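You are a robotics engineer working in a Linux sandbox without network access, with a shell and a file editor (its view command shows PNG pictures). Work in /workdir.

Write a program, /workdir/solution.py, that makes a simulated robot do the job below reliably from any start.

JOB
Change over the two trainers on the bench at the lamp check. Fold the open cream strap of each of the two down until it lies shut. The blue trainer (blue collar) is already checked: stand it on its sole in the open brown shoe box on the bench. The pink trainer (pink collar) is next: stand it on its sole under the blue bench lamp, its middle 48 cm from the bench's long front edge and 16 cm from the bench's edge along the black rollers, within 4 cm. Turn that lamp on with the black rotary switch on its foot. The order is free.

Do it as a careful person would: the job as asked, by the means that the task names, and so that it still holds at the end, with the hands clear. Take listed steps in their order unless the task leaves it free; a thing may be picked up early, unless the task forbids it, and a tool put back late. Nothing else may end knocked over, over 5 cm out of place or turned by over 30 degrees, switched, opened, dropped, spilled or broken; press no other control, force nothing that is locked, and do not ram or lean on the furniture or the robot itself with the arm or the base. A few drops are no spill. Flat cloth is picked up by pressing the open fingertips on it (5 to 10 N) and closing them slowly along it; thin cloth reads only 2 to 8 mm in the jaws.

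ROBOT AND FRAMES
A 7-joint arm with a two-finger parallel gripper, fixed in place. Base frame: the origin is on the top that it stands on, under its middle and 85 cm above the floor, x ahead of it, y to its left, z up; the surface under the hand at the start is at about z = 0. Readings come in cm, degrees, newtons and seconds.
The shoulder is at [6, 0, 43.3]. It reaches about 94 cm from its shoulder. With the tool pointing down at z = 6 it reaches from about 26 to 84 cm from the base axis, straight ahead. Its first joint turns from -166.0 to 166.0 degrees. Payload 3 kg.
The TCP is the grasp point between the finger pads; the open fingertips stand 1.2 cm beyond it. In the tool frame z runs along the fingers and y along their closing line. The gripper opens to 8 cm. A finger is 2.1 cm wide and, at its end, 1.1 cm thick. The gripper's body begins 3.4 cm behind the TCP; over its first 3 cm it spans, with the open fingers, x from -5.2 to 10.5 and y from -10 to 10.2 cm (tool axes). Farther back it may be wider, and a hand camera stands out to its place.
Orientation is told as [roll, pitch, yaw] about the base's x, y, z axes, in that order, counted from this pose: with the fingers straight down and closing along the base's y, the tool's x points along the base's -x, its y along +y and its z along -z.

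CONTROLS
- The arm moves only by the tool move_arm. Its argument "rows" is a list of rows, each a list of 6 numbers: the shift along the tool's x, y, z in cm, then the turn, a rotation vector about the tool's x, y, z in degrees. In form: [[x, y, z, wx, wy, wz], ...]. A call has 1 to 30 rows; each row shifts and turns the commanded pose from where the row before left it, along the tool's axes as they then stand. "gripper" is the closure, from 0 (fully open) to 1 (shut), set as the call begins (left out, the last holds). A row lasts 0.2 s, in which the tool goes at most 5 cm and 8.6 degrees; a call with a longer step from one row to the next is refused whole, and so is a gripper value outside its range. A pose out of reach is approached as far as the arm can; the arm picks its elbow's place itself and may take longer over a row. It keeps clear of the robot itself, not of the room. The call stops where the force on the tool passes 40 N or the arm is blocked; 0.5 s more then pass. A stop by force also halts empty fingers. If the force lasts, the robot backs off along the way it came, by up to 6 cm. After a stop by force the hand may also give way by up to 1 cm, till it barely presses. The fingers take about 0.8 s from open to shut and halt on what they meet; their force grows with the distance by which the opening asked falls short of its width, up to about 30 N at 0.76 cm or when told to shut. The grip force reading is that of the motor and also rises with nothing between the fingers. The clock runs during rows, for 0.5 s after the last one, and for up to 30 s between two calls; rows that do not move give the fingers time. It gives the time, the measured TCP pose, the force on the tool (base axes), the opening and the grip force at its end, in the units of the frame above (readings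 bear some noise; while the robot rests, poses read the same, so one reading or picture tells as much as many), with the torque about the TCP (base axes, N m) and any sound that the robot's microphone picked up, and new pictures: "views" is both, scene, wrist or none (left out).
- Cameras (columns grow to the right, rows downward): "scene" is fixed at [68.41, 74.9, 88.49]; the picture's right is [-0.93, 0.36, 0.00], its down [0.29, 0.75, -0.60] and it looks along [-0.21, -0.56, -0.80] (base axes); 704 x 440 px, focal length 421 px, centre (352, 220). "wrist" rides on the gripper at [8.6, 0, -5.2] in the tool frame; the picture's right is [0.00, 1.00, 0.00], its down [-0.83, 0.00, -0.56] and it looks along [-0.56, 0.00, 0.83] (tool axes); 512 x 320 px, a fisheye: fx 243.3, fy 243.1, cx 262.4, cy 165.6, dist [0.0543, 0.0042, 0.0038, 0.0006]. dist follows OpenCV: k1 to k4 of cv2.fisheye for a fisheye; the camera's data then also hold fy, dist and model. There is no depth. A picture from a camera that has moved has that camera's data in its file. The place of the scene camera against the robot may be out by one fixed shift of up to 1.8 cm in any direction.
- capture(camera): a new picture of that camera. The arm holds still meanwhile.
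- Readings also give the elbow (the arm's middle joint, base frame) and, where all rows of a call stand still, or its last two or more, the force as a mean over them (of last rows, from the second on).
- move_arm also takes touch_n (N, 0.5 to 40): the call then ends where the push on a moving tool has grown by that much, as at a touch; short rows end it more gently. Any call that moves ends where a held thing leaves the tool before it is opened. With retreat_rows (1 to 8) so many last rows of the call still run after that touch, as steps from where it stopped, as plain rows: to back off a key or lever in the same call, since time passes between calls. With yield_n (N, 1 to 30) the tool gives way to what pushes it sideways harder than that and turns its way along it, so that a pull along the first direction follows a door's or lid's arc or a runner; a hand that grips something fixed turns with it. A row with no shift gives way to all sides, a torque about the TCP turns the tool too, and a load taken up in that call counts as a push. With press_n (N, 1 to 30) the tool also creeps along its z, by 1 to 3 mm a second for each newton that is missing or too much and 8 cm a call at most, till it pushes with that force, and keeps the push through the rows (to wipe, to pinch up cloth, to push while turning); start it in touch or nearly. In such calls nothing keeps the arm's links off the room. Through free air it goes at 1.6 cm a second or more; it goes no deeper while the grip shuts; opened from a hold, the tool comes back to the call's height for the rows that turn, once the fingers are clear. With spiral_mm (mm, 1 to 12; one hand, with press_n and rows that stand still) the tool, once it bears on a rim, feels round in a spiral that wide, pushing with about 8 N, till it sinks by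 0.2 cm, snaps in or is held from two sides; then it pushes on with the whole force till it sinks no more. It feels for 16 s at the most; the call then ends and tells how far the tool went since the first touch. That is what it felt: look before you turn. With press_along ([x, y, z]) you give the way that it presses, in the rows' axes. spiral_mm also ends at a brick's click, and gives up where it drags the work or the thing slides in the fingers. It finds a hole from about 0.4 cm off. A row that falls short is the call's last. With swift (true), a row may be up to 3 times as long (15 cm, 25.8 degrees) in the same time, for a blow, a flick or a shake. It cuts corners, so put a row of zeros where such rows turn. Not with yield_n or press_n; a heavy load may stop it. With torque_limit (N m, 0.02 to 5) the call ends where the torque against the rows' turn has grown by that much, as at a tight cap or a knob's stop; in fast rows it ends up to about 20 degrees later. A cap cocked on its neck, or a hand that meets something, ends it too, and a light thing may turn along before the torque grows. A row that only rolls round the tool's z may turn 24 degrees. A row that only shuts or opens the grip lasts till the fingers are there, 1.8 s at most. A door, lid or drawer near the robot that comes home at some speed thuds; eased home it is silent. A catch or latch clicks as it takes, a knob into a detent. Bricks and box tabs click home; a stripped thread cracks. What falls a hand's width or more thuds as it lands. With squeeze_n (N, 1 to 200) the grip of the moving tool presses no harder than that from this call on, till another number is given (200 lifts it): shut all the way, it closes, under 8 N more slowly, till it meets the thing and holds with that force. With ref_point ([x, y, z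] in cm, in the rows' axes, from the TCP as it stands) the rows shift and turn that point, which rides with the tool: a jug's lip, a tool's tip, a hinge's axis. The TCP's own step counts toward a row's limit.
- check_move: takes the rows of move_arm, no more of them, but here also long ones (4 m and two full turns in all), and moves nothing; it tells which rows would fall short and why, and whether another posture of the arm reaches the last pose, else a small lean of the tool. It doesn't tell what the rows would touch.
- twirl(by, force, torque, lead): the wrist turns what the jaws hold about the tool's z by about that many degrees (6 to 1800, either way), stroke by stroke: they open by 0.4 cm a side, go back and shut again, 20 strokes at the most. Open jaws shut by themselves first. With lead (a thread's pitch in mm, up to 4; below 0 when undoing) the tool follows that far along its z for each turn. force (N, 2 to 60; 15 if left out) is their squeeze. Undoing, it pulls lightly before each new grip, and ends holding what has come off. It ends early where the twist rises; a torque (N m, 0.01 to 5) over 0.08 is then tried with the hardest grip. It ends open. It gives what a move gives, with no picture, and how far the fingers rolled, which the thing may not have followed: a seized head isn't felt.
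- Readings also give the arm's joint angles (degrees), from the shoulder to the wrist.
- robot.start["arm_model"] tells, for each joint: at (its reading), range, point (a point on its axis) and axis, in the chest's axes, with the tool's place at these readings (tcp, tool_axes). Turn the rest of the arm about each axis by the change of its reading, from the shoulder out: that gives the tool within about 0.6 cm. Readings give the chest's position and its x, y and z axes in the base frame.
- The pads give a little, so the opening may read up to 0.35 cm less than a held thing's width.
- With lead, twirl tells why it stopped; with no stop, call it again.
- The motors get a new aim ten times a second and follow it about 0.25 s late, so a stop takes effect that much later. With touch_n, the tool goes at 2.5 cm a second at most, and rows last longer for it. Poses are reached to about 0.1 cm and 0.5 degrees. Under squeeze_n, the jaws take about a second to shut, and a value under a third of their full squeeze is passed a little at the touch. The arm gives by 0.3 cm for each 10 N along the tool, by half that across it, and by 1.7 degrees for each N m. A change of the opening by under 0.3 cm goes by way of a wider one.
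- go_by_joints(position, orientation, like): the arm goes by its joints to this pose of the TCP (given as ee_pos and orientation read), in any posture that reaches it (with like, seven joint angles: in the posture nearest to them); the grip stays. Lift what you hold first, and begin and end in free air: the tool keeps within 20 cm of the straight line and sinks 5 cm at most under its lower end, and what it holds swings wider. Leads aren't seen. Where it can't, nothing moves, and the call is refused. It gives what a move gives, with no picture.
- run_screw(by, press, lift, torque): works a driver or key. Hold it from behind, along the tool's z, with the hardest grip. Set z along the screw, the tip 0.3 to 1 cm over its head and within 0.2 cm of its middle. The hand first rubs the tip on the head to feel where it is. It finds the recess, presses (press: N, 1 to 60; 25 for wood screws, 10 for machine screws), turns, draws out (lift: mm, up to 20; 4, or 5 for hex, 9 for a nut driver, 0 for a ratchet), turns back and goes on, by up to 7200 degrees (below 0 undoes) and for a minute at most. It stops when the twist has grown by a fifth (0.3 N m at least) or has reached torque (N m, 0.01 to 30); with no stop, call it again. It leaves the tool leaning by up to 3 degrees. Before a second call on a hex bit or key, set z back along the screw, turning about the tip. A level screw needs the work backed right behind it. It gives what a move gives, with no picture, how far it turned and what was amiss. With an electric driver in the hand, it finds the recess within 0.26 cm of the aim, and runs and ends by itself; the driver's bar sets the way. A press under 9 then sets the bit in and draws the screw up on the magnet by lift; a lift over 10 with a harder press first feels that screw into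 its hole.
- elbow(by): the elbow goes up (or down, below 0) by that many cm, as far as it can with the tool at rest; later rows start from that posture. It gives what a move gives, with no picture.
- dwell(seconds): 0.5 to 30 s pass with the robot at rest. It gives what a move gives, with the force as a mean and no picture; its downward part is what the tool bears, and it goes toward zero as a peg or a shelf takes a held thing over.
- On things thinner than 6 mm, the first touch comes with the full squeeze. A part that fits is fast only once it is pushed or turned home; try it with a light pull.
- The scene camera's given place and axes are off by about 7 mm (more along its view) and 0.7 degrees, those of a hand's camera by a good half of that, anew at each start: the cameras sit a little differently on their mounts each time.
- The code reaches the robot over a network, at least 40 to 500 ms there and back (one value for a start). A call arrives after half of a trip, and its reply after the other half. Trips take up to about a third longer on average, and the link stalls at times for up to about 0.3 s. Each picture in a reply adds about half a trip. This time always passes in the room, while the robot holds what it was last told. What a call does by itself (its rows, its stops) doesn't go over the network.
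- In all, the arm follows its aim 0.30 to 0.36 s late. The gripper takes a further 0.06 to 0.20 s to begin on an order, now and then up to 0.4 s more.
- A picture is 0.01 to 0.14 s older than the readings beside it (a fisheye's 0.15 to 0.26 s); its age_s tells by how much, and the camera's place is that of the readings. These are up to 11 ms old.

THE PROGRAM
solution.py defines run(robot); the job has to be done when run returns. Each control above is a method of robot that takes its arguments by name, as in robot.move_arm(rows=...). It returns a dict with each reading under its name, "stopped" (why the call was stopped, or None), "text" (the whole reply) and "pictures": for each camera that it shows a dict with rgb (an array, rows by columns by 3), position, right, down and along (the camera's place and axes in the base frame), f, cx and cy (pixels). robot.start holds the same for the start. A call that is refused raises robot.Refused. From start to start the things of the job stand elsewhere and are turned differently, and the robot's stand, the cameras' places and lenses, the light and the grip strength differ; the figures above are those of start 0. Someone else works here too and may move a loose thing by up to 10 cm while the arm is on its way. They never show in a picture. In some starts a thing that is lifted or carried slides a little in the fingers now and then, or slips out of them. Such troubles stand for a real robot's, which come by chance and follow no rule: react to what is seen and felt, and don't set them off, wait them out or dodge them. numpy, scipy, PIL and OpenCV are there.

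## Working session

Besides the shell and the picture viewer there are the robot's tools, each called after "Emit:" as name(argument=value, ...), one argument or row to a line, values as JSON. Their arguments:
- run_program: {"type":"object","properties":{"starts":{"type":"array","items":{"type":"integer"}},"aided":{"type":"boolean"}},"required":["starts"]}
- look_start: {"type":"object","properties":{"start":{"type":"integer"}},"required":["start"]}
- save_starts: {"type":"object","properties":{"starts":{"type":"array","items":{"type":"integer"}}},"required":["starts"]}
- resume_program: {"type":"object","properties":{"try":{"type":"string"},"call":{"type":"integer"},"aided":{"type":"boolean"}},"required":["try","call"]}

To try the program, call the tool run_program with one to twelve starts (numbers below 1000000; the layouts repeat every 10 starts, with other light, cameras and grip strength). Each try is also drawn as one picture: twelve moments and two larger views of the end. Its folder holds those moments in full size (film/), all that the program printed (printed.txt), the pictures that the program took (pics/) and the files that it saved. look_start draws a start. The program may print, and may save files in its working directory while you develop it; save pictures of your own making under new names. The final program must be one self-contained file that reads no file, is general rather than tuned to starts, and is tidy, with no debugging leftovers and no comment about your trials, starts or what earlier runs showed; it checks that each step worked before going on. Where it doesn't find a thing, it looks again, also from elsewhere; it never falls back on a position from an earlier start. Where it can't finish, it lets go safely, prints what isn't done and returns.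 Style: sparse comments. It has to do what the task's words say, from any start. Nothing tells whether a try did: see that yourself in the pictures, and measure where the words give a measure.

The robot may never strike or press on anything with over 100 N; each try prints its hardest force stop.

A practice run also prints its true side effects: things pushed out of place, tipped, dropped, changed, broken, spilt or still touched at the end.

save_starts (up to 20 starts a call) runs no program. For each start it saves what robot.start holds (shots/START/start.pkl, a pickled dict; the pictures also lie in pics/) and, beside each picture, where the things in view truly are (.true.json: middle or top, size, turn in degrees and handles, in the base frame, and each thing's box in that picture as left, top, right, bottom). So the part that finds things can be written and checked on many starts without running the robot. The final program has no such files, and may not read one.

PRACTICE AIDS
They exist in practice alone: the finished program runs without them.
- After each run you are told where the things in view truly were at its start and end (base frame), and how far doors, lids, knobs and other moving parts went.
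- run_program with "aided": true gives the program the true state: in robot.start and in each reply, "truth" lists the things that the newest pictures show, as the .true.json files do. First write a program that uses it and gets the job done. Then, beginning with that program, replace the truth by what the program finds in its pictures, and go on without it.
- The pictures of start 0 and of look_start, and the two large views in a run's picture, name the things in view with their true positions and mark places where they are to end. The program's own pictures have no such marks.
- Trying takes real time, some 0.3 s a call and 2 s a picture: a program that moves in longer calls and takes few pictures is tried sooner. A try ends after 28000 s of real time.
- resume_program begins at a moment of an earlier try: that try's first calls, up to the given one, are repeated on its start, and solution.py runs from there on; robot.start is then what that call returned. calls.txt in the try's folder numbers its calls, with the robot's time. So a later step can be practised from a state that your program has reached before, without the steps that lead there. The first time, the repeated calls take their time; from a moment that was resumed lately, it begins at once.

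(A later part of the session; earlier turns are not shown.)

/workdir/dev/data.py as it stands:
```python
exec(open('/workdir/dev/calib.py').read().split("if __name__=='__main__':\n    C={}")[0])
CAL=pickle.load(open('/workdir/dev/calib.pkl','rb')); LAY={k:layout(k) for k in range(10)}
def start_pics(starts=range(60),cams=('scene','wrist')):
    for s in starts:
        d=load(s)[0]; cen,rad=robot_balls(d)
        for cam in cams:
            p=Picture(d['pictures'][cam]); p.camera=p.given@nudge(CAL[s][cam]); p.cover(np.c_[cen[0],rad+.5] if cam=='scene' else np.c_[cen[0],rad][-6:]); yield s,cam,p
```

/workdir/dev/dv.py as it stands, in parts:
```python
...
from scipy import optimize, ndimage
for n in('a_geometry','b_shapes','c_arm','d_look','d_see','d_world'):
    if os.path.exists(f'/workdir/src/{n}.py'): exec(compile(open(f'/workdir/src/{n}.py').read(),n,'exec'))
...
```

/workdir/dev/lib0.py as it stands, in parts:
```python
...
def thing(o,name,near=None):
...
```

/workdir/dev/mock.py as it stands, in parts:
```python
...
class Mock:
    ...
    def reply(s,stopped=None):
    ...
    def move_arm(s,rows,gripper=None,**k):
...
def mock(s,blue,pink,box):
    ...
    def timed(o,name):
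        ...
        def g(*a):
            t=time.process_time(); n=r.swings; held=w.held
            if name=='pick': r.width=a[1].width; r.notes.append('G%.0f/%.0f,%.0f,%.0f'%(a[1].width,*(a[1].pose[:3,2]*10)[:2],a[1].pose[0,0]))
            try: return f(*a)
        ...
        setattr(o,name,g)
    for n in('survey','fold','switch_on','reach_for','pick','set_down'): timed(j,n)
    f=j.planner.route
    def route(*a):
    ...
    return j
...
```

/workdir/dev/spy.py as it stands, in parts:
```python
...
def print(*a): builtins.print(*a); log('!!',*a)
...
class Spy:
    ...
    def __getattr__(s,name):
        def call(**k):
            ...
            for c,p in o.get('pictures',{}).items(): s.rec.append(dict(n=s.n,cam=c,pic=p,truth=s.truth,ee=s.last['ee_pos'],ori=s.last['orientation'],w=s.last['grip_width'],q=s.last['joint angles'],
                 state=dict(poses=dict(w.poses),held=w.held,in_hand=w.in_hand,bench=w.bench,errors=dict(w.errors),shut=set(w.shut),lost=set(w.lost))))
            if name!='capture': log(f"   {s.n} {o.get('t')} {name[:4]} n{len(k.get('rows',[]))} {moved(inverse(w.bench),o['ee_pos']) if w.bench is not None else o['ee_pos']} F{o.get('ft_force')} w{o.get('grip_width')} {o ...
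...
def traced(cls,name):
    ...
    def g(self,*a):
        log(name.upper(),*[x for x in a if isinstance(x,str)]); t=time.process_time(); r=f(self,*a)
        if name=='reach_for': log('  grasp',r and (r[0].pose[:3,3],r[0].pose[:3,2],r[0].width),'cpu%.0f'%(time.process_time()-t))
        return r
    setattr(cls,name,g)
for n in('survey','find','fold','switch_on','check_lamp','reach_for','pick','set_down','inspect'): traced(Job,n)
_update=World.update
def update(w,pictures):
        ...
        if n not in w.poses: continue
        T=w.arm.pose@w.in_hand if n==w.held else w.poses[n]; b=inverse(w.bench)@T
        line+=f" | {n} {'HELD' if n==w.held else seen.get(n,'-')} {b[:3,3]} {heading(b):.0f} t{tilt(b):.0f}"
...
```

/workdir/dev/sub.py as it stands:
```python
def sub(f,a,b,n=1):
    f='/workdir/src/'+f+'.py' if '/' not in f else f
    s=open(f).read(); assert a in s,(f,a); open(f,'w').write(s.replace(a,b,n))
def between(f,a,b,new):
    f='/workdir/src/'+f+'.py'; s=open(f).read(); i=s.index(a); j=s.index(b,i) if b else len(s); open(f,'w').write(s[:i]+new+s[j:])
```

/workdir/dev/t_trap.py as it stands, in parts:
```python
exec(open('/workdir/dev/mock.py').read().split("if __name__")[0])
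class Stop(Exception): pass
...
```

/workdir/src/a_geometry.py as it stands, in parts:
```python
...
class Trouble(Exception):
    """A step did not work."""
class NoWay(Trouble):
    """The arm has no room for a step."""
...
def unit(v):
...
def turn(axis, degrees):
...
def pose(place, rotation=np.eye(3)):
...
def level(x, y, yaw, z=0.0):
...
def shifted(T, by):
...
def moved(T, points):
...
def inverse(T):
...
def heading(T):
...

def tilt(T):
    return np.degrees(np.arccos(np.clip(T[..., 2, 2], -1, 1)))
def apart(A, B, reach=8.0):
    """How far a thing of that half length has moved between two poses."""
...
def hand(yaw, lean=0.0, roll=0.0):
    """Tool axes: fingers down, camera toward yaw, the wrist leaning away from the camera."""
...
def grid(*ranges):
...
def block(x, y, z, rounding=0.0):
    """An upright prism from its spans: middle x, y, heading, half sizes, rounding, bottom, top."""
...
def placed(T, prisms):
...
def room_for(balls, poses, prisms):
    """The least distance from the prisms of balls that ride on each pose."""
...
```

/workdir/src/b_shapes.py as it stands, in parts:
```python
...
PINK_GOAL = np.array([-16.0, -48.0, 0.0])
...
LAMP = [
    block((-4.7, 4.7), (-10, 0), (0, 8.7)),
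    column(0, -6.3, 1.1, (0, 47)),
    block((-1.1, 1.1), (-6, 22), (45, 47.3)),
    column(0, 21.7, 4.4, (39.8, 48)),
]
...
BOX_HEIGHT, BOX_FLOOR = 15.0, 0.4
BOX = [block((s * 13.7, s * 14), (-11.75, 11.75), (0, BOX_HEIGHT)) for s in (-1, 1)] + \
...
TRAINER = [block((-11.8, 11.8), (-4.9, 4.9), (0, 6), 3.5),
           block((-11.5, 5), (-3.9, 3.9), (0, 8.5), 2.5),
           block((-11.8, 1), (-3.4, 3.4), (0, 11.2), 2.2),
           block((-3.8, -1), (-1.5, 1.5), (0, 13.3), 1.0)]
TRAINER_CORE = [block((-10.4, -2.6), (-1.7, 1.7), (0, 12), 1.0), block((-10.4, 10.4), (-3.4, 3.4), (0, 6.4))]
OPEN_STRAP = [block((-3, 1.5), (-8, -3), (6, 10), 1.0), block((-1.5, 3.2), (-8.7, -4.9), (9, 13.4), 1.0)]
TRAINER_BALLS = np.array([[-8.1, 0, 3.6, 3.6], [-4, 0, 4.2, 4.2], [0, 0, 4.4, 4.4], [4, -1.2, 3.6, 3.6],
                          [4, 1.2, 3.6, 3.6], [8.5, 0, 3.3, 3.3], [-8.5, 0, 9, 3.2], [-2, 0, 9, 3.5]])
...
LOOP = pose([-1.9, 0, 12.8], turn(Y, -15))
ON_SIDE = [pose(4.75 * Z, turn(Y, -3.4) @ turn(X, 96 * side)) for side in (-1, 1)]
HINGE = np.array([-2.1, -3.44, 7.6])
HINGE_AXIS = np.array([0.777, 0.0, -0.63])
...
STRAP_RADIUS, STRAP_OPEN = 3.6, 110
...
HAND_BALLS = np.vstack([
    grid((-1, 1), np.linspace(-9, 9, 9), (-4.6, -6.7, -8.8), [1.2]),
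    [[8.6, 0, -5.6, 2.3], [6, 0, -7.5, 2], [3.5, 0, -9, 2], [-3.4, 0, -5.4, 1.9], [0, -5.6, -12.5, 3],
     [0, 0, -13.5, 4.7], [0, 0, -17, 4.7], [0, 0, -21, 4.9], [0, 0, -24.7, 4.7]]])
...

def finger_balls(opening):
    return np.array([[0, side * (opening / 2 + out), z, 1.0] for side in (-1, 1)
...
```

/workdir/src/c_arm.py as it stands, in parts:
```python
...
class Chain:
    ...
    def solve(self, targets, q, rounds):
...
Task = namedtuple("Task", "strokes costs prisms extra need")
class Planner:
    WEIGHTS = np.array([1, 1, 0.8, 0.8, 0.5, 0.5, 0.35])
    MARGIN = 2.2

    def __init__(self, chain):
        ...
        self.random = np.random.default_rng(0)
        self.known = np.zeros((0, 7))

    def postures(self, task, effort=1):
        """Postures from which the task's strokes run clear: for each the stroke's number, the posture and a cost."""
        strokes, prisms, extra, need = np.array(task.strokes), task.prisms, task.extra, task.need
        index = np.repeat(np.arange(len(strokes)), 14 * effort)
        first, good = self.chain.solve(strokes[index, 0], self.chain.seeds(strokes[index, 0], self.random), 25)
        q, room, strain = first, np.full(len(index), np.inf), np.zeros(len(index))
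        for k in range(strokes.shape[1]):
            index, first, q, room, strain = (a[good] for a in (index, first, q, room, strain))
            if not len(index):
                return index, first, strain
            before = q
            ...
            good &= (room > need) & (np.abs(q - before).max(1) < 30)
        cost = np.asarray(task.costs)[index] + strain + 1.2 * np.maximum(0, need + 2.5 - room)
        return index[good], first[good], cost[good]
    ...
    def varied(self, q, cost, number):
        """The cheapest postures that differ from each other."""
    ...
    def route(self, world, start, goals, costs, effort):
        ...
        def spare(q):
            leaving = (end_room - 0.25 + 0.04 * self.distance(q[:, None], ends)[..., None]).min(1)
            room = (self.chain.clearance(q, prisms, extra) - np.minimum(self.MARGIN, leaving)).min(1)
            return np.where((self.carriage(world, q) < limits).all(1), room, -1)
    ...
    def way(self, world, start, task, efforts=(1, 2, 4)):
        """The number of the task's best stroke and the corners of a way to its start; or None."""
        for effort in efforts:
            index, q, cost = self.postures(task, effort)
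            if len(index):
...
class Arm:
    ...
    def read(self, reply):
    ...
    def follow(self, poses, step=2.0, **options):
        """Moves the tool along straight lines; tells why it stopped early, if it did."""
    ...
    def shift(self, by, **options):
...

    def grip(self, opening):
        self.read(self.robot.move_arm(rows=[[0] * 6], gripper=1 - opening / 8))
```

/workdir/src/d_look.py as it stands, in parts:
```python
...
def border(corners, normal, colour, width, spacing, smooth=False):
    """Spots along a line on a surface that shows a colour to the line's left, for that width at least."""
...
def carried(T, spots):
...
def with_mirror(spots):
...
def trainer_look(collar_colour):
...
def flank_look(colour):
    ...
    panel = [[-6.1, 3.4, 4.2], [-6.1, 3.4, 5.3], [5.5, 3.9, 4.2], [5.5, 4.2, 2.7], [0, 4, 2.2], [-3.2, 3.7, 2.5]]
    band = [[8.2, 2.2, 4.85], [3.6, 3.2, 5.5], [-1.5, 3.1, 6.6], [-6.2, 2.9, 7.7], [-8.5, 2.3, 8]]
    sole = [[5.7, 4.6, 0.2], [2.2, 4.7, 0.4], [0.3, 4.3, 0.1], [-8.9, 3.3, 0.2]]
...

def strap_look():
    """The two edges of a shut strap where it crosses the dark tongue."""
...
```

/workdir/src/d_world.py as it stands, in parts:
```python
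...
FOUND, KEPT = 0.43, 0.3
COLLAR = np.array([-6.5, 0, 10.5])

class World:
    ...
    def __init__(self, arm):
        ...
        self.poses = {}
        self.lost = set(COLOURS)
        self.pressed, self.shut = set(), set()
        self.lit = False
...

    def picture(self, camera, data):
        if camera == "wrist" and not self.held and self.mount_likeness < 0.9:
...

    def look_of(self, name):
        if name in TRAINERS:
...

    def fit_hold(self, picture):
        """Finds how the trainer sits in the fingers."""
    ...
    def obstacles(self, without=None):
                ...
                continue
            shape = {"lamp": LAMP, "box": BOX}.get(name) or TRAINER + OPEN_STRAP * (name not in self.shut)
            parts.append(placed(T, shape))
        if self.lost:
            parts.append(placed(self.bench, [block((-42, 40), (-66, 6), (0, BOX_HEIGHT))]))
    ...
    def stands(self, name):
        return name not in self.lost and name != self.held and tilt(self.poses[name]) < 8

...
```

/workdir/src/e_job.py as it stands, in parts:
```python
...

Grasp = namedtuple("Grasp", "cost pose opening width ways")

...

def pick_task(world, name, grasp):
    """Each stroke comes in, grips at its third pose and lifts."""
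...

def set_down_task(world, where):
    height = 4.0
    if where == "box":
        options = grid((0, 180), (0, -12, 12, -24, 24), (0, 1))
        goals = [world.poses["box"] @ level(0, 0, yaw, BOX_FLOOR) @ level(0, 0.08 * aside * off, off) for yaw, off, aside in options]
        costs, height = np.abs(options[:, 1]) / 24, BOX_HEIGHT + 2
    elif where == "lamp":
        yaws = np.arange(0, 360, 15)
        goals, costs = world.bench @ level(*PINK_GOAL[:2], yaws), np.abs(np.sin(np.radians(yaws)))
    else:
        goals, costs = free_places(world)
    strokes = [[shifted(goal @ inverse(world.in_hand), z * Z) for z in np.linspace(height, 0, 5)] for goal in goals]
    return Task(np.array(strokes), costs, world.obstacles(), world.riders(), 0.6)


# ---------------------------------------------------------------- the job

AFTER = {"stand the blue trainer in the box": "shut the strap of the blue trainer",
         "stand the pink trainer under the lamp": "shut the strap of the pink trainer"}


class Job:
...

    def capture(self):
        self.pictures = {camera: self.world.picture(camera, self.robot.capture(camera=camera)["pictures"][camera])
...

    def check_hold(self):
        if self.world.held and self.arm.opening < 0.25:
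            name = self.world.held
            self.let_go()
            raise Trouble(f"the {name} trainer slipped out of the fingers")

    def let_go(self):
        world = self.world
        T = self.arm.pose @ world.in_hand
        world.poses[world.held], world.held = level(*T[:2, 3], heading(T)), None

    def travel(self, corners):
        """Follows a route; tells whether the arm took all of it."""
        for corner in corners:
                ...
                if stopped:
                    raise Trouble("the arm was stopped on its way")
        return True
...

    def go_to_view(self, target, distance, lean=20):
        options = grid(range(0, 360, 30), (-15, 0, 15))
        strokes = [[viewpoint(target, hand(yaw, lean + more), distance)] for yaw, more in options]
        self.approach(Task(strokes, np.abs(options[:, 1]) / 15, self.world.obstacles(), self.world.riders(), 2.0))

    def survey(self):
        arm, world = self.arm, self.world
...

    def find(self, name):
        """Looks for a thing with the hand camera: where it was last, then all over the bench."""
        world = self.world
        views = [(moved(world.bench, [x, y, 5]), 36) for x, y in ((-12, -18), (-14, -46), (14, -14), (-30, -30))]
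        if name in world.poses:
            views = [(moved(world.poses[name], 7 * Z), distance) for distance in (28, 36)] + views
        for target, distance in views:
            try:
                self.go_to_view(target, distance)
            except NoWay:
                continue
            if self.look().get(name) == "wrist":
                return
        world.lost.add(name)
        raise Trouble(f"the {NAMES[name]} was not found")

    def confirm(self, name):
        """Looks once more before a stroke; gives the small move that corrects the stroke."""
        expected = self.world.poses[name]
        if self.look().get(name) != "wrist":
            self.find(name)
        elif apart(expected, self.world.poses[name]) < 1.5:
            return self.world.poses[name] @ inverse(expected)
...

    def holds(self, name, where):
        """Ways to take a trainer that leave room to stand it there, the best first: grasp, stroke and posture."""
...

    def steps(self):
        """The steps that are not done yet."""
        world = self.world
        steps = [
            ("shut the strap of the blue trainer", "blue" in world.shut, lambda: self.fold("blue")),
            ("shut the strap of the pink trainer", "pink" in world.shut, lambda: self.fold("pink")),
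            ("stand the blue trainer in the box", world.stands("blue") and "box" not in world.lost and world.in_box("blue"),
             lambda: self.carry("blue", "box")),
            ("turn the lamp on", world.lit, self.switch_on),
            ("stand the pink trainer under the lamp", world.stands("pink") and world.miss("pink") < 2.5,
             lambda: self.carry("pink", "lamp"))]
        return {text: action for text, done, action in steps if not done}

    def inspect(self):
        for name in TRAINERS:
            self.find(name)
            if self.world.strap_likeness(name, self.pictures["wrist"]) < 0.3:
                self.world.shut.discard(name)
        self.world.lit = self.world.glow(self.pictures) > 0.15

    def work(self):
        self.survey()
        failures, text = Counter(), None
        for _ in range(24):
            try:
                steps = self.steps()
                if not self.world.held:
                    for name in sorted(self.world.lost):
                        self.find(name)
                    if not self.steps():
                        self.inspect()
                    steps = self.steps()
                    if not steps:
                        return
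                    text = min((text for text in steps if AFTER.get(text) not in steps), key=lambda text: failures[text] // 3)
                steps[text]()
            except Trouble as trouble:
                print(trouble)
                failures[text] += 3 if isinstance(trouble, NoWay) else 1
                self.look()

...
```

View /workdir/viz/a.png

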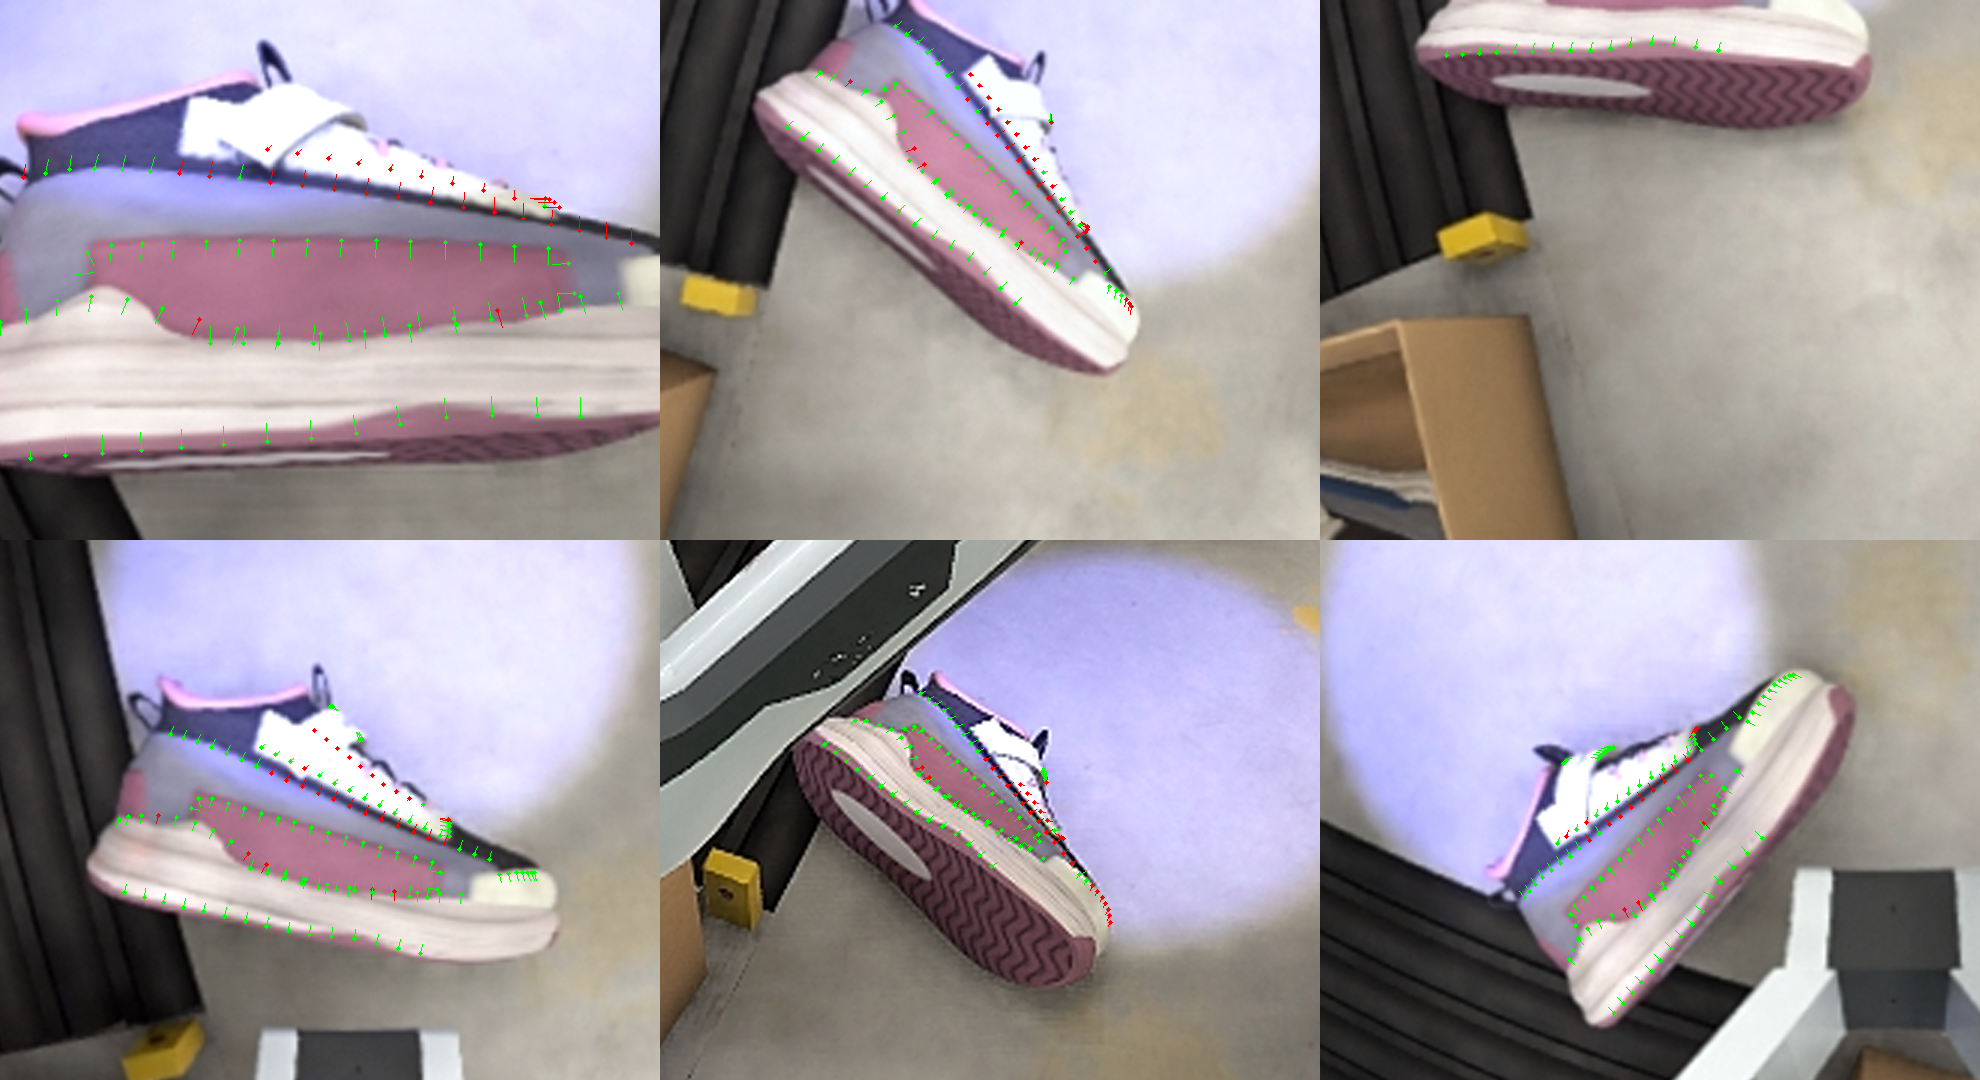

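```bash
cd /workdir; python - <<'E'
exec(open('dev/sub.py').read())
between('d_look','    band = [[8.2','def strap_look','''    heel = [[-3.8, 2.4, 9.8], [-3.9, 2.9, 7.3], [-6.2, 2.9, 7.7], [-8.5, 2.3, 8]]
    sole = [[5.7, 4.6, 0.2], [2.2, 4.7, 0.4], [0.3, 4.3, 0.1], [-8.9, 3.3, 0.2]]
    return with_mirror(np.concatenate([border(panel, Y, colour, 1.4, 0.6), border(heel, Y, DARK, 1.0, 0.5),
                                       border(sole, Y, LIGHT, 0.5, 0.8)]))


''')
between('b_shapes','ON_SIDE =','HINGE = np','')
sub('b_shapes','''def finger_balls(''','''def resting(side, share=1.0):
    """A trainer that is rolled over the edge of its sole by that share of the way to lying; side 0 is standing."""
    rotation = turn(Y, -3.4 * share * abs(side)) @ turn(X, 96 * share * side)
    return pose(0.3 * abs(side) * Z + rotation @ (4.5 * side * Y), rotation)


def finger_balls(''')
sub('a_geometry','''def tilt(T):''','''def footing(T):
    return level(*T[:2, 3], heading(T))


def tilt(T):''')

sub('d_world','''        self.lost = set(COLOURS)
''','''        self.sides = Counter()
        self.lost, self.fallen = set(COLOURS), set()
''')
between('d_world','    def look_of','    def fit_hold','''    def look_of(self, name, side=0):
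        if name == "box":
            return box_look()
        parts = [trainer_look(COLOURS[name])] + [strap_look()] * (name in self.shut) + [flank_look(COLOURS[name])] * abs(side)
        return carried(resting(side), np.concatenate(parts))

    def places(self, name, side, picture):
        """The poses on the bench that the colours in the picture leave open for a thing."""
        if name == "box":
            poses, mark = level(*grid(range(-45, 40, 2), range(-60, 4, 2), range(0, 180, 6)).T), 7 * Z
        else:
            poses = level(*grid(np.arange(-50, 35, 1.2), np.arange(-76, 4, 1.2), range(0, 360, 10)).T)
            mark = moved(resting(side), [0, 3.8 * side, 3.6] if side else COLLAR)
        return self.bench @ poses[picture.shows(COLOURS[name], moved(self.bench, poses[:, :3] @ np.r_[mark, 1]))]

    def locate(self, name, picture, anywhere):
        """The thing's pose in the picture and the side that it rests on, or None; it is sought near its last pose first."""
        known, side = self.poses.get(name), self.sides[name]
        found, needed = None, FOUND
        if known is not None:
            spots = self.look_of(name, side)
            score, T = settle(picture, spots, known, FLAT)
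            found, needed = (T, side) if score > KEPT else None, max(FOUND, score + 0.05)
            if likeness([picture], spots, [T], wary=0.02)[0] > 0.6:
                return found
        for side in (0, -1, 1) if name in self.fallen else (0,):
            poses = self.places(name, side, picture) if anywhere or name in self.fallen else known @ NEAR
            score, T = search(picture, self.look_of(name, side), poses, FLAT)
            if score > needed:
                flipped = name == "box" and known is not None and T[:3, 0] @ known[:3, 0] < 0
                found, needed = (T @ level(0, 0, 180 * flipped), side), score
        return found

    def update(self, pictures):
        """Finds the things anew and tells which camera saw each; the hand camera is the more exact one."""
        seen = {}
        for camera, picture in pictures.items():
            for name in COLOURS:
                found = name != self.held and self.locate(name, picture, name not in seen)
                if found:
                    seen[name] = camera
                    if camera == "wrist" or name in self.lost or apart(found[0], self.poses[name]) > 2:
                        self.poses[name], self.sides[name] = found
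        self.lost -= {name for name, camera in seen.items() if camera == "wrist" or name not in self.fallen}
        return seen

    def lose(self, name):
        self.lost.add(name)
        self.fallen |= {name} & set(TRAINERS)

''')
sub('d_world','COLLAR = np','NEAR = level(*grid(range(-3, 4), range(-3, 4), range(-16, 17, 8)).T)\nCOLLAR = np')
sub('d_world','''            shape = {"lamp": LAMP, "box": BOX}.get(name) or TRAINER + OPEN_STRAP * (name not in self.shut)
            parts.append(placed(T, shape))
''','''            if self.sides[name]:
                shape = [block((-11.8, 11.8), (0, -14 * self.sides[name]), (0, 10 if name in self.shut else 12.5), 2)]
            else:
                shape = {"lamp": LAMP, "box": BOX}.get(name) or TRAINER + OPEN_STRAP * (name not in self.shut)
            parts.append(placed(T, shape))
''')
sub('d_world','name != self.held and tilt(self.poses[name]) < 8','name != self.held and not self.sides[name]')

sub('c_arm','''        self.known = np.zeros((0, 7))

    def postures(self, task, effort=1):''','''        self.known = np.zeros((0, 7))
        self.variety = 0

    def postures(self, task, start, effort=1):''')
between('c_arm','        strokes, prisms, extra, need = np.array','        q, room, strain = first','''        strokes, prisms, extra, need = np.array(task.strokes), task.prisms, task.extra, task.need
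        index = np.repeat(np.arange(len(strokes)), 14 * effort)
        if not len(index):
            return index, np.zeros((0, 7)), np.zeros(0)
        seeds = self.chain.seeds(strokes[index, 0], self.random)
        seeds[::14 * effort] = start
        first, good = self.chain.solve(strokes[index, 0], seeds, 25)
''')
sub('c_arm','cost = np.asarray(task.costs)[index] + strain','costs = task.costs + self.variety * self.random.random(len(strokes))\n        cost = costs[index] + strain')
sub('c_arm','self.postures(task, effort)','self.postures(task, start, effort)')
sub('c_arm','''    def grip(self, opening):
        self.read(self.robot.move_arm(rows=[[0] * 6], gripper=1 - opening / 8))''','''    def grip(self, opening, **options):
        self.read(self.robot.move_arm(rows=[[0] * 6], gripper=1 - opening / 8, **options))''')

between('e_job','Grasp = namedtuple','def pick_task','''Grasp = namedtuple("Grasp", "cost pose opening widths ways")


def collar_grasps():
    """Ways to hold a trainer across its collar, in the trainer's frame."""
    ways = [[way, [0, 0, 3.3]] for way in ([0, 0, 7], [-4, 0, 6.5], [3.5, 0, 6.5], [0, 6, 4.5], [0, -6, 4.5], [-7, 0, 5])]
    return [Grasp(cost, pose([x, 0, z], hand(0, lean)), 8.0, (4.8, 6.6), ways)
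            for cost, x, z, lean in ((0, -6.8, 8.7, 0), (0, -6, 9.1, 9), (0.6, -5.2, 9.6, 18), (0.8, -7.3, 9.2, -10))]


def loop_grasps():
    """Ways to hold a trainer by the loop on its tongue, which need less room but hold less well."""
    grasps = []
    for yaw, lean in grid((0, 180, 90, -90), (0, 15, -15, 30, -30, 45)):
        axes = (LOOP[:3, :3] if yaw % 180 else np.eye(3)) @ hand(yaw, lean)
        ways = [[way, 1.5 * Z] for way in (5 * Z, 3 * Z, Z - 5 * axes[:, 2], 2 * Z + 4 * axes[:, 0], 2 * Z - 4 * axes[:, 0])]
        if yaw != 180 or lean > -20:
            cost = 2 + abs(lean) / 30 + 0.3 * bool(yaw) + 0.7 * bool(yaw % 180)
            grasps.append(Grasp(cost, pose(LOOP[:3, 3] + (0.1 + abs(lean) / 200) * Z, axes), 5.5, LOOP_WIDTHS, ways))
    return grasps


def righting_task(world, name):
    """Each stroke looks, comes in, pinches the loop at its third pose and rolls the trainer back onto its sole."""
    side, shares = world.sides[name], np.linspace(1, 0, 7)
    prisms, fingers = world.obstacles(name), finger_balls(5.5)
    strokes, costs = [], []
    for yaw, first, last, drag in grid((90, -90), (50, 65, 80, 96), (-15, 10, 35), (0, 5, 10)):
        trainer = np.array([world.poses[name] @ pose(side * drag * (share - 1) * Y) @ resting(side, share) for share in shares])
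        holds = LOOP @ pose(np.zeros((7, 3)), turn(X, -side * (last + (first - last) * shares)) @ hand(yaw))
        if room_for(HAND_BALLS, holds, TRAINER + OPEN_STRAP * (name not in world.shut)).min() > 0:
            arc = trainer @ holds
            view = viewpoint(moved(trainer[0], 7 * Z), arc[0, :3, :3], 26)
            strokes.append([view, arc[0] @ pose(-5 * Z), *arc, shifted(arc[-1] @ pose(-3 * Z), 2 * Z)])
            squeeze = max(0, 1 - room_for(TRAINER_BALLS, trainer[2:], prisms).min())
            costs.append((first - last) / 60 + drag / 10 + 3 * squeeze)
    return Task(strokes, np.array(costs), prisms, fingers, 0.5)


''')
sub('b_shapes','HINGE = np','LOOP_WIDTHS = (0.6, 2.6)\nHINGE = np')
between('e_job','def set_down_task','# ---------------------------------------------------------------- the job','''def set_down_task(world, where):
    height, prisms = 4.0, world.obstacles()
    if where == "box":
        options = grid((0, 180), (0, -12, 12, -24, 24), (0, 1))
        goals = [world.poses["box"] @ level(0, 0, yaw, BOX_FLOOR) @ level(0, 0.08 * aside * off, off) for yaw, off, aside in options]
        costs, height = np.abs(options[:, 1]) / 24, BOX_HEIGHT + 2
    elif where == "lamp":
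        yaws = np.arange(0, 360, 15)
        goals, costs = world.bench @ level(*PINK_GOAL[:2], yaws), np.abs(np.sin(np.radians(yaws)))
    elif where == "here":
        T = world.arm.pose @ world.in_hand
        goals, costs, height = [footing(T)], np.zeros(1), max(T[2, 3], 0.5)
        prisms = np.vstack([prisms, placed(world.bench, [block((-200, 200), (0, 100), (0, 4))])])
    else:
        goals, costs = free_places(world)
    strokes = [[shifted(goal @ inverse(world.in_hand), z * Z) for z in np.linspace(height, 0, 5)] for goal in goals]
    return Task(np.array(strokes), costs, prisms, world.riders(), 0.6)


''')
between('e_job','AFTER = {','    def capture','''Step = namedtuple("Step", "done ready action")


class Job:
    def __init__(self, robot):
        self.robot = robot
        self.arm = Arm(robot)
        self.planner = Planner(self.arm.chain)
        self.world = World(self.arm)
        self.pictures = {}
        self.held_width = 0.0
        self.regrips = 0
        self.set_aside = set()

''')
between('e_job','    def check_hold','    def travel','''    def check_hold(self):
        name = self.world.held
        if name and (self.arm.opening < self.held_width / 2 or "left the tool" in str(self.arm.reply["stopped"])):
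            self.world.let_go()
            self.world.lose(name)
            self.arm.grip(8.0)
            raise Trouble(f"the {NAMES[name]} slipped out of the fingers")
        if name and abs(self.arm.opening - self.held_width) > 0.2:
            self.held_width = self.arm.opening
            raise Trouble(f"the {NAMES[name]} slid in the fingers")

''')
sub('d_world','''    def picture(self''','''    def let_go(self):
        self.poses[self.held], self.held = footing(self.arm.pose @ self.in_hand), None

    def slid(self):
        return apart(inverse(self.in_hand), self.grasp.pose, 2) > 1.1

    def picture(self''')
sub('e_job','''                    raise Trouble("the arm was stopped on its way")''','''                    self.planner.widen()
                    raise Trouble("the arm was stopped on its way")''')
sub('c_arm','''    MARGIN = 2.2
''','')
sub('c_arm','self.MARGIN','self.margin')
sub('c_arm','''        self.variety = 0
''','''        self.margin = 2.2
        self.variety = 0

    def widen(self):
        self.margin = min(self.margin + 0.6, 4)
        self.known = np.zeros((0, 7))
''')
between('e_job','    def go_to_view','    def survey','''    def go_to_view(self, target, distance, lean=20):
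        options = grid(range(0, 360, 30), (-15, 0, 15))
        strokes = [[viewpoint(target, hand(yaw, lean + more), distance)] for yaw, more in options]
        self.approach(Task(strokes, np.abs(options[:, 1]) / 15, self.world.obstacles(), self.world.riders(), 2.0))

''')
between('e_job','    def find(self','    def confirm','''    def find(self, name):
        """Looks for a thing with the hand camera: where it was last, then all over the bench."""
        world = self.world
        views = [(moved(world.bench, [x, y, 5]), 36) for x, y in ((-12, -18), (-14, -46), (14, -14), (-30, -30))]
        for view in [28, 36] * (name in world.poses) + views:
            try:
                self.go_to_view(*view if isinstance(view, tuple) else (moved(world.poses[name], 7 * Z), view))
            except NoWay:
                continue
            if self.look().get(name) == "wrist":
                return
            world.lose(name)
        raise Trouble(f"the {NAMES[name]} was not found")

''')
sub('e_job','''        expected = self.world.poses[name]
        if self.look()''','''        expected, side = self.world.poses[name], self.world.sides[name]
        if self.look()''')
sub('e_job','elif apart(expected, self.world.poses[name]) < 1.5:','elif apart(expected, self.world.poses[name]) < 1.5 and side == self.world.sides[name]:')
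between('e_job','    def holds(','    def steps(','''    def holds(self, name, where, grasps):
        """Ways to take a trainer that leave room to stand it there, the best first: grasp, stroke and posture."""
        world, planner, options = self.world, self.planner, []
        for grasp in grasps:
            task = pick_task(world, name, grasp)
            index, q, cost = planner.postures(task, self.arm.q)
            if len(index):
                options.append((cost.min(), grasp, [(cost[k], task.strokes[index[k]], q[k]) for k in planner.varied(q, cost, 2)]))
        holds = []
        for least, grasp, picks in sorted(options, key=lambda option: option[0]):
            if len(holds) < 6 or least < min(hold[0] for hold in holds) - 0.5:
                there = planner.postures(set_down_task(world.holding(name, grasp), where), picks[0][2])[2]
                holds += [(cost + there.min(), grasp, stroke, q) for cost, stroke, q in picks if len(there)]
        return [hold[1:] for hold in sorted(holds, key=lambda hold: hold[0])]

    def reach_for(self, name, where, grasps):
        """Goes to where the trainer can be taken and carried there; gives the grasp and its stroke, or None."""
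        world, planner = self.world, self.planner
        for grasp, stroke, q in self.holds(name, where, grasps)[:6]:
            lifted, future = q[None], world.holding(name, grasp)
            for target in stroke:
                lifted = self.arm.chain.solve(target[None], lifted, 5)[0]
            if planner.way(future, lifted[0], set_down_task(future, where), (1, 2)):
                found = planner.route(world, self.arm.q, q[None], 0, 1) or planner.route(world, self.arm.q, q[None], 0, 3)
                if found and self.travel(found[1]):
                    return grasp, self.confirm(name) @ stroke
        return None

    def close_on(self, name, stroke, opening, widths, squeeze):
        """Comes in along a stroke's first three poses and grips."""
        arm = self.arm
        arm.grip(opening)
        if not arm.follow(stroke[1:3], 0.5, touch_n=4) or apart(arm.pose, stroke[2], 0) < 0.6:
            arm.grip(0, squeeze_n=squeeze)
            if widths[0] < arm.opening < widths[1]:
                return
            arm.grip(opening, squeeze_n=200)
        arm.follow(stroke[1::-1])
        raise Trouble(f"the fingers got no hold on the {NAMES[name]}")

    def pick(self, name, grasp, stroke):
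        arm, world = self.arm, self.world
        self.close_on(name, stroke, grasp.opening, grasp.widths, 200)
        self.held_width = arm.opening
        world.held, world.in_hand = name, inverse(arm.pose) @ world.poses[name]
        world.grasp = grasp._replace(pose=inverse(world.in_hand))
        world.fallen.discard(name)
        arm.follow(stroke[3:], 0.4)
        self.check_hold()
        self.look()

    def set_down(self, where):
        arm, world = self.arm, self.world
        for _ in range(4):
            task = set_down_task(world, where)
            k = self.approach(task)
            goal, box = task.strokes[k] @ world.in_hand, world.poses["box"]
            self.look()
            if where == "box":
                goal = world.poses["box"] @ inverse(box) @ goal
            stroke = goal @ inverse(world.in_hand)
            if apart(stroke[-1], task.strokes[k][-1]) < 2:
                break
        arm.follow(stroke[:1], 1.0)
        arm.follow([shifted(stroke[-1], -1.5 * Z)], 0.5, touch_n=5)
        if arm.pose[2, 3] > stroke[-1][2, 3] + 1.5:
            self.check_hold()
            arm.follow(stroke[:1], 1.0)
            raise Trouble(f"the {NAMES[world.held]} met something on its way down")
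        world.let_go()
        arm.grip(world.grasp.opening)
        arm.shift(max(4, stroke[0, 2, 3] - arm.pose[2, 3]) * Z, step=1.5)

    def take(self, name, where):
        """Picks a trainer up and tells where it can go; if it is hemmed in, that is a free place on the bench."""
        firm, every = collar_grasps(), collar_grasps() + loop_grasps()
        plans = [(where, firm if where == "box" and name not in self.set_aside else every), ("aside", every), (where, every)]
        if where == "box":
            self.find("box")
        for place, grasps in plans:
            taken = self.reach_for(name, place, grasps)
            if taken:
                self.pick(name, *taken)
                return place
        raise NoWay(f"no grasp suits the {NAMES[name]}")

    def carry(self, name, where):
        world = self.world
        places = [where if world.held else self.take(name, where), "aside", "here"]
        if world.slid() and self.regrips < 4:
            self.regrips += 1
            places.insert(0, "here")
        for place in places:
            try:
                self.set_down(place)
            except NoWay:
                continue
            if place == "aside":
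                self.set_aside.add(name)
            return self.find(name)
        raise NoWay(f"there is no room for the {NAMES[name]}")

    def stand_up(self, name):
        """The light pinch lets the trainer swing upright between the fingers."""
        arm, world = self.arm, self.world
        task = righting_task(world, name)
        k = self.approach(task)
        stroke = self.confirm(name) @ task.strokes[k]
        self.close_on(name, stroke, 5.5, LOOP_WIDTHS, 8)
        arm.follow(stroke[3:-1], 0.5, touch_n=12)
        arm.grip(5.5, squeeze_n=200)
        arm.follow([arm.pose @ inverse(stroke[-2]) @ stroke[-1]], 1.0)
        world.lose(name)

''')
between('e_job','    def steps(',None,'''    def steps(self):
        """The steps that are not done yet."""
        world = self.world
        boxed = world.stands("blue") and "box" not in world.lost and world.in_box("blue")
        steps = {
            "shut the strap of the blue trainer": Step("blue" in world.shut, True, lambda: self.fold("blue")),
            "stand the blue trainer in the box": Step(boxed, "blue" in world.shut, lambda: self.carry("blue", "box")),
            "shut the strap of the pink trainer": Step("pink" in world.shut, True, lambda: self.fold("pink")),
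            "turn the lamp on": Step(world.lit, True, self.switch_on),
            "stand the pink trainer under the lamp": Step(world.stands("pink") and world.miss("pink") < 2.5,
                                                          boxed and "pink" in world.shut, lambda: self.carry("pink", "lamp"))}
        return {text: step for text, step in steps.items() if not step.done}

    def inspect(self):
        for name in TRAINERS:
            self.find(name)
            if self.world.stands(name) and self.world.strap_likeness(name, self.pictures["wrist"]) < 0.3:
                self.world.shut.discard(name)
        self.world.lit = self.world.glow(self.pictures) > 0.15

    def next_step(self, tries):
        """What to do next, as a text and an action; None when all is done."""
        world = self.world
        if not self.steps():
            self.inspect()
        for name in sorted(world.lost):
            return f"find the {NAMES[name]}", lambda: self.find(name)
        steps = {f"stand the {NAMES[name]} up": lambda name=name: self.stand_up(name) for name in TRAINERS if world.sides[name]}
        steps = steps or {text: step.action for text, step in self.steps().items() if step.ready}
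        return min(steps.items(), key=lambda step: tries[step[0]] // 4, default=None)

    def work(self):
        self.survey()
        tries, failures, text = Counter(), 0, None
        while failures < 14 and tries[text] < 10:
            try:
                if not self.world.held:
                    step = self.next_step(tries)
                    if not step:
                        return
                    text, action = step
                self.planner.variety = min(tries[text], 3) / 2
                tries[text] += 1
                action()
            except (Trouble, self.robot.Refused) as trouble:
                print(trouble)
                failures += 3 if self.world.lost and text and text.startswith("find") else 1
                tries[text] += 3 * isinstance(trouble, NoWay)
                self.look()

    def leave(self):
        """Lets go of what is still held."""
        if self.world.held:
            try:
                self.set_down("aside")
            except Trouble:
                self.arm.shift(-25 * Z, step=0.5, touch_n=5)
                self.arm.grip(8.0)
                self.arm.shift(8 * Z)


def run(robot):
    job = Job(robot)
    try:
        job.work()
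    except Trouble as trouble:
        print(trouble)
    job.leave()
    for text in job.steps():
        print("Not done:", text)
''')
sub('/workdir/dev/mock.py',"r.width=a[1].width; r.notes.append('G%.0f/%.0f,%.0f,%.0f'%(a[1].width,","r.width=np.mean(a[1].widths); r.notes.append('G%.0f/%.0f,%.0f,%.0f'%(r.width,")
sub('/workdir/dev/mock.py',"'pick','set_down'): timed","'pick','set_down','stand_up'): timed")
sub('/workdir/dev/spy.py',"r[0].width)","r[0].widths)")
sub('/workdir/dev/spy.py',"'set_down','inspect')","'set_down','inspect','stand_up')")
sub('/workdir/dev/spy.py',"else w.poses[n]; b=","else w.poses[n]@resting(w.sides[n]); b=")
sub('/workdir/dev/spy.py',"lost=set(w.lost))","lost=set(w.lost),sides=Counter(w.sides),fallen=set(w.fallen))")
E
dev/build dev/spy.py; export OMP_NUM_THREADS=1; (python dev/mock.py l 0 1 2 3 4 > /tmp/m1 2>&1 & python dev/mock.py l 5 6 7 8 9 > /tmp/m2 2>&1; wait); cat /tmp/m1 /tmp/m2 | cut -c1-900
```

```text
0 OK 28s/44 surv 1s/2 fold 3s/2 reac 2s/5 G6/0,0,1 pick 0s/0 set_>box(19,-8,-3) 1s/4 fold 4s/3 swit 5s/8 reac 7s/3 G6/2,-0,1 pick 0s/0 set_>lamp(-16,-48,-120) 1s/2
1 OK 56s/54 surv 1s/2 fold 3s/2 reac 0s/0 reac 5s/3 G2/2,5,-0 pick 0s/0 set_>aside(-10,-38,-150) 1s/1 NOROUTE reac 7s/4 G6/2,-0,1 pick 0s/0 set_>box(15,-15,-23) 1s/4 reac 10s/4 G2/3,0,0 pick 0s/0 set_>aside(-18,-14,120) 1s/1 fold 11s/7 fold 1s/1 swit 5s/9 reac 10s/3 G6/2,-0,1 pick 0s/0 set_>lamp(-16,-48,-135) 1s/4
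2 OK 53s/61 NOROUTE NOROUTE surv 13s/4 NOROUTE reac 9s/5 G6/2,-0,1 pick 0s/0 set_>aside(-10,-38,-150) 1s/5 fold 10s/11 fold 3s/2 reac 6s/4 G2/3,-0,1 pick 0s/0 set_>box(19,-14,-28) 1s/4 fold 3s/4 swit 4s/13 reac 7s/3 G6/2,-0,1 pick 0s/0 set_>lamp(-16,-48,-135) 1s/4
3 OK 33s/48 surv 2s/3 reac 6s/2 G2/2,-7,-0 pick 0s/0 set_>aside(-10,-30,-60) 0s/2 fold 8s/6 fold 3s/4 reac 5s/3 G6/0,0,1 pick 0s/0 set_>box(17,-13,-56) 1s/6 fold 3s/2 swit 4s/8 reac 4s/2 G6/2,-0,1 pick 0s/0 set_>lamp(-16,-48,-120) 1s/2
4 OK 69s/75 surv 0s/1 NOROUTE NOROUTE reac 7s/7 G2/7,-0,1 pick 0s/0 NOROUTE set_>aside(-14,-38,150) 1s/2 NOROUTE fold 13s/13 reac 8s/2 G6/2,-0,1 pick 0s/0 set_>aside(-10,-38,-120) 0s/2 fold 9s/5 fold 2s/3 reac 6s/4 G6/2,-0,1 pick 0s/0 set_>box(17,-14,-18) 1s/7 reac 10s/5 G6/0,0,1 pick 0s/0 set_>aside(-18,-18,150) 1s/2 fold 14s/9 fold 1s/1 swit 4s/14 reac 8s/3 G6/2,-0,1 pick 0s/0 set_>lamp(-16,-48,-135) 2s/2
5 OK 25s/46 surv 0s/1 fold 1s/2 reac 2s/4 G6/2,-0,1 pick 0s/0 set_>box(19,-9,8) 1s/6 fold 3s/2 swit 4s/14 reac 7s/3 G6/2,-0,1 pick 0s/0 set_>lamp(-16,-48,-120) 0s/1
6 OK 25s/40 surv 0s/1 fold 3s/2 reac 2s/3 G6/0,0,1 pick 0s/0 set_>box(15,-15,-112) 1s/4 fold 2s/3 swit 4s/11 reac 7s/3 G6/2,-0,1 pick 0s/0 set_>lamp(-16,-48,-120) 0s/2
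7 OK 36s/55 surv 0s/1 fold 2s/3 reac 0s/0 reac 4s/3 G2/2,5,-0 pick 0s/0 set_>aside(-14,-34,150) 0s/1 reac 4s/5 G6/2,-0,1 pick 0s/0 set_>box(17,-10,14) 1s/5 fold 3s/5 swit 5s/9 reac 9s/2 G6/2,-0,1 pick 0s/0 set_>lamp(-16,-48,-105) 1s/3
8 OK 26s/46 surv 2s/2 fold 1s/2 reac 3s/4 G6/0,0,1 pick 0s/0 set_>box(12,-13,0) 1s/6 fold 3s/1 swit 3s/13 reac 7s/3 G2/3,0,-0 pick 0s/0 set_>lamp(-16,-48,-105) 1s/2
9 OK 43s/60 NOROUTE surv 5s/5 fold 2s/3 reac 0s/0 reac 5s/2 G2/-3,0,-1 pick 0s/0 set_>aside(-14,-30,120) 1s/1 NOROUTE reac 6s/6 G6/-2,0,1 pick 0s/0 set_>box(16,-15,-137) 1s/6 fold 3s/2 swit 4s/10 reac 7s/4 G6/2,-0,1 pick 0s/0 set_>lamp(-16,-48,-120) 1s/4
```

```bash
cd /workdir; python - <<'E'
exec(open('dev/sub.py').read())
between('e_job','def fold_stroke','def switch_stroke','''def fold_stroke(axes):
    """Tool poses in the trainer's frame: a view, then the shut fingertips carry one point of the strap round its hinge."""
    poses = []
    for a in np.linspace(STRAP_OPEN, 0, 8):
        middle, normal = turn(HINGE_AXIS, [a, a + 70]) @ Y
        across = unit(normal - axes[:, 2] * (normal @ axes[:, 2]))
        overlap = 0.6 * np.clip((a - 50) / 60, 0, 1)
        poses.append(pose(HINGE + STRAP_RADIUS * (middle + normal) + 1.25 * across + (overlap - 1.2) * axes[:, 2], axes))
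    shanks = np.vstack([HAND_BALLS, finger_balls(0)[[1, 2, 4, 5]]])
    for gap in (1.6, 2.3, 3.0):
        behind = shifted(poses[0], -gap * Y)
        if room_for(shanks, behind, OPEN_STRAP) > 0.7:
            return [viewpoint([0, -2, 7], axes, 22), shifted(behind, 6 * Z), behind, *poses, shifted(poses[-1], 5 * Z)]
    return None


def fold_task(world, name):
    strokes, costs = [], []
    for yaw, lean, roll in grid(range(0, 360, 30), (10, -5, 25), (0, -15, 15)):
        stroke = fold_stroke(hand(yaw, lean, roll))
        if stroke:
            strokes.append(world.poses[name] @ stroke)
            costs.append(abs(lean - 8) / 15 + abs(roll) / 10 + apart(stroke[2], stroke[3]) - 1.6)
    prisms = np.vstack([world.obstacles(name), placed(world.poses[name], TRAINER_CORE)])
    return Task(strokes, np.array(costs), prisms, finger_balls(0), 1.4)


''')
E
cat > /tmp/t.py <<'E'
exec(open('/workdir/dev/data.py').read()); exec(open('/workdir/src/e_job.py').read())
for lean,roll in grid((10,-5,25),(0,-15,15)):
    print(lean,roll,[('%.1f'%apart(s[2],s[3]) if (s:=fold_stroke(hand(y,lean,roll))) else ' - ') for y in range(0,360,30)])
E
python /tmp/t.py
export OMP_NUM_THREADS=1; (python dev/mock.py l 1 2 > /tmp/m1 2>&1 & python dev/mock.py l 4 3 > /tmp/m2 2>&1; wait); cat /tmp/m1 /tmp/m2 | cut -c1-900
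```

```text
10.0 0.0 [' - ', '2.3', '1.6', '1.6', '1.6', '2.3', ' - ', ' - ', ' - ', ' - ', ' - ', ' - ']
10.0 -15.0 ['1.6', '1.6', '1.6', '1.6', '3.0', ' - ', ' - ', ' - ', ' - ', ' - ', '2.3', '2.3']
10.0 15.0 [' - ', ' - ', '1.6', '1.6', '1.6', '1.6', '1.6', '2.3', ' - ', ' - ', ' - ', ' - ']
-5.0 0.0 ['3.0', '3.0', '2.3', '1.6', '2.3', '3.0', '3.0', '2.3', '1.6', '1.6', '1.6', '2.3']
-5.0 -15.0 ['1.6', '2.3', '1.6', '1.6', ' - ', ' - ', ' - ', ' - ', '1.6', '1.6', '1.6', '1.6']
-5.0 15.0 [' - ', ' - ', ' - ', '1.6', '1.6', '2.3', '1.6', '1.6', '1.6', '1.6', '3.0', ' - ']
25.0 0.0 ['3.0', '1.6', '1.6', '1.6', '1.6', '3.0', ' - ', ' - ', ' - ', ' - ', ' - ', ' - ']
25.0 -15.0 ['1.6', '1.6', '1.6', '1.6', '1.6', ' - ', ' - ', ' - ', ' - ', ' - ', ' - ', '2.3']
25.0 15.0 [' - ', '2.3', '1.6', '1.6', '1.6', '1.6', '3.0', '3.0', ' - ', ' - ', ' - ', ' - ']
1 OK 61s/57 surv 2s/2 fold 3s/2 reac 0s/0 reac 7s/6 G2/2,5,0 pick 0s/0 set_>aside(-14,-38,-150) 0s/1 reac 6s/3 G2/0,0,1 pick 0s/0 set_>box(15,-15,-47) 1s/6 reac 10s/2 G2/3,0,0 pick 0s/0 set_>aside(-18,-14,120) 1s/1 fold 13s/4 fold 1s/1 NOROUTE swit 8s/7 reac 9s/3 G6/2,-0,1 pick 0s/0 set_>lamp(-16,-48,-135) 1s/4
2 OK 67s/64 NOROUTE NOROUTE surv 16s/4 reac 9s/7 G6/2,-0,1 pick 0s/0 set_>aside(-10,-38,-150) 1s/6 fold 12s/14 fold 4s/2 NOROUTE reac 7s/4 G2/3,-0,1 pick 0s/0 set_>box(19,-14,-28) 1s/7 fold 5s/4 swit 5s/10 reac 8s/3 G6/2,-0,1 pick 0s/0 set_>lamp(-16,-48,-120) 1s/4
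4 OK 84s/63 surv 0s/1 NOROUTE NOROUTE NOROUTE NOROUTE reac 11s/3 G2/2,5,-0 pick 0s/0 set_>aside(-10,-38,-150) 1s/1 fold 16s/5 reac 11s/4 G6/2,-0,1 pick 0s/0 set_>aside(-10,-38,-120) 1s/2 fold 13s/7 fold 3s/3 reac 7s/5 G6/2,-0,1 pick 0s/0 set_>box(17,-14,-18) 1s/5 reac 11s/4 G6/0,0,1 pick 0s/0 set_>aside(-10,-14,-60) 1s/4 fold 16s/10 fold 3s/2 NOROUTE swit 9s/9 reac 9s/3 G6/2,-0,1 pick 0s/0 set_>lamp(-16,-48,-135) 1s/2
3 OK 49s/52 surv 3s/3 reac 8s/6 G6/2,-0,1 pick 0s/0 set_>aside(-14,-34,-150) 1s/5 fold 11s/12 fold 1s/1 reac 7s/3 G6/2,-0,1 pick 0s/0 set_>box(17,-13,-56) 1s/4 fold 6s/2 swit 5s/10 reac 7s/2 G6/2,-0,1 pick 0s/0 set_>lamp(-16,-48,-135) 1s/3
```

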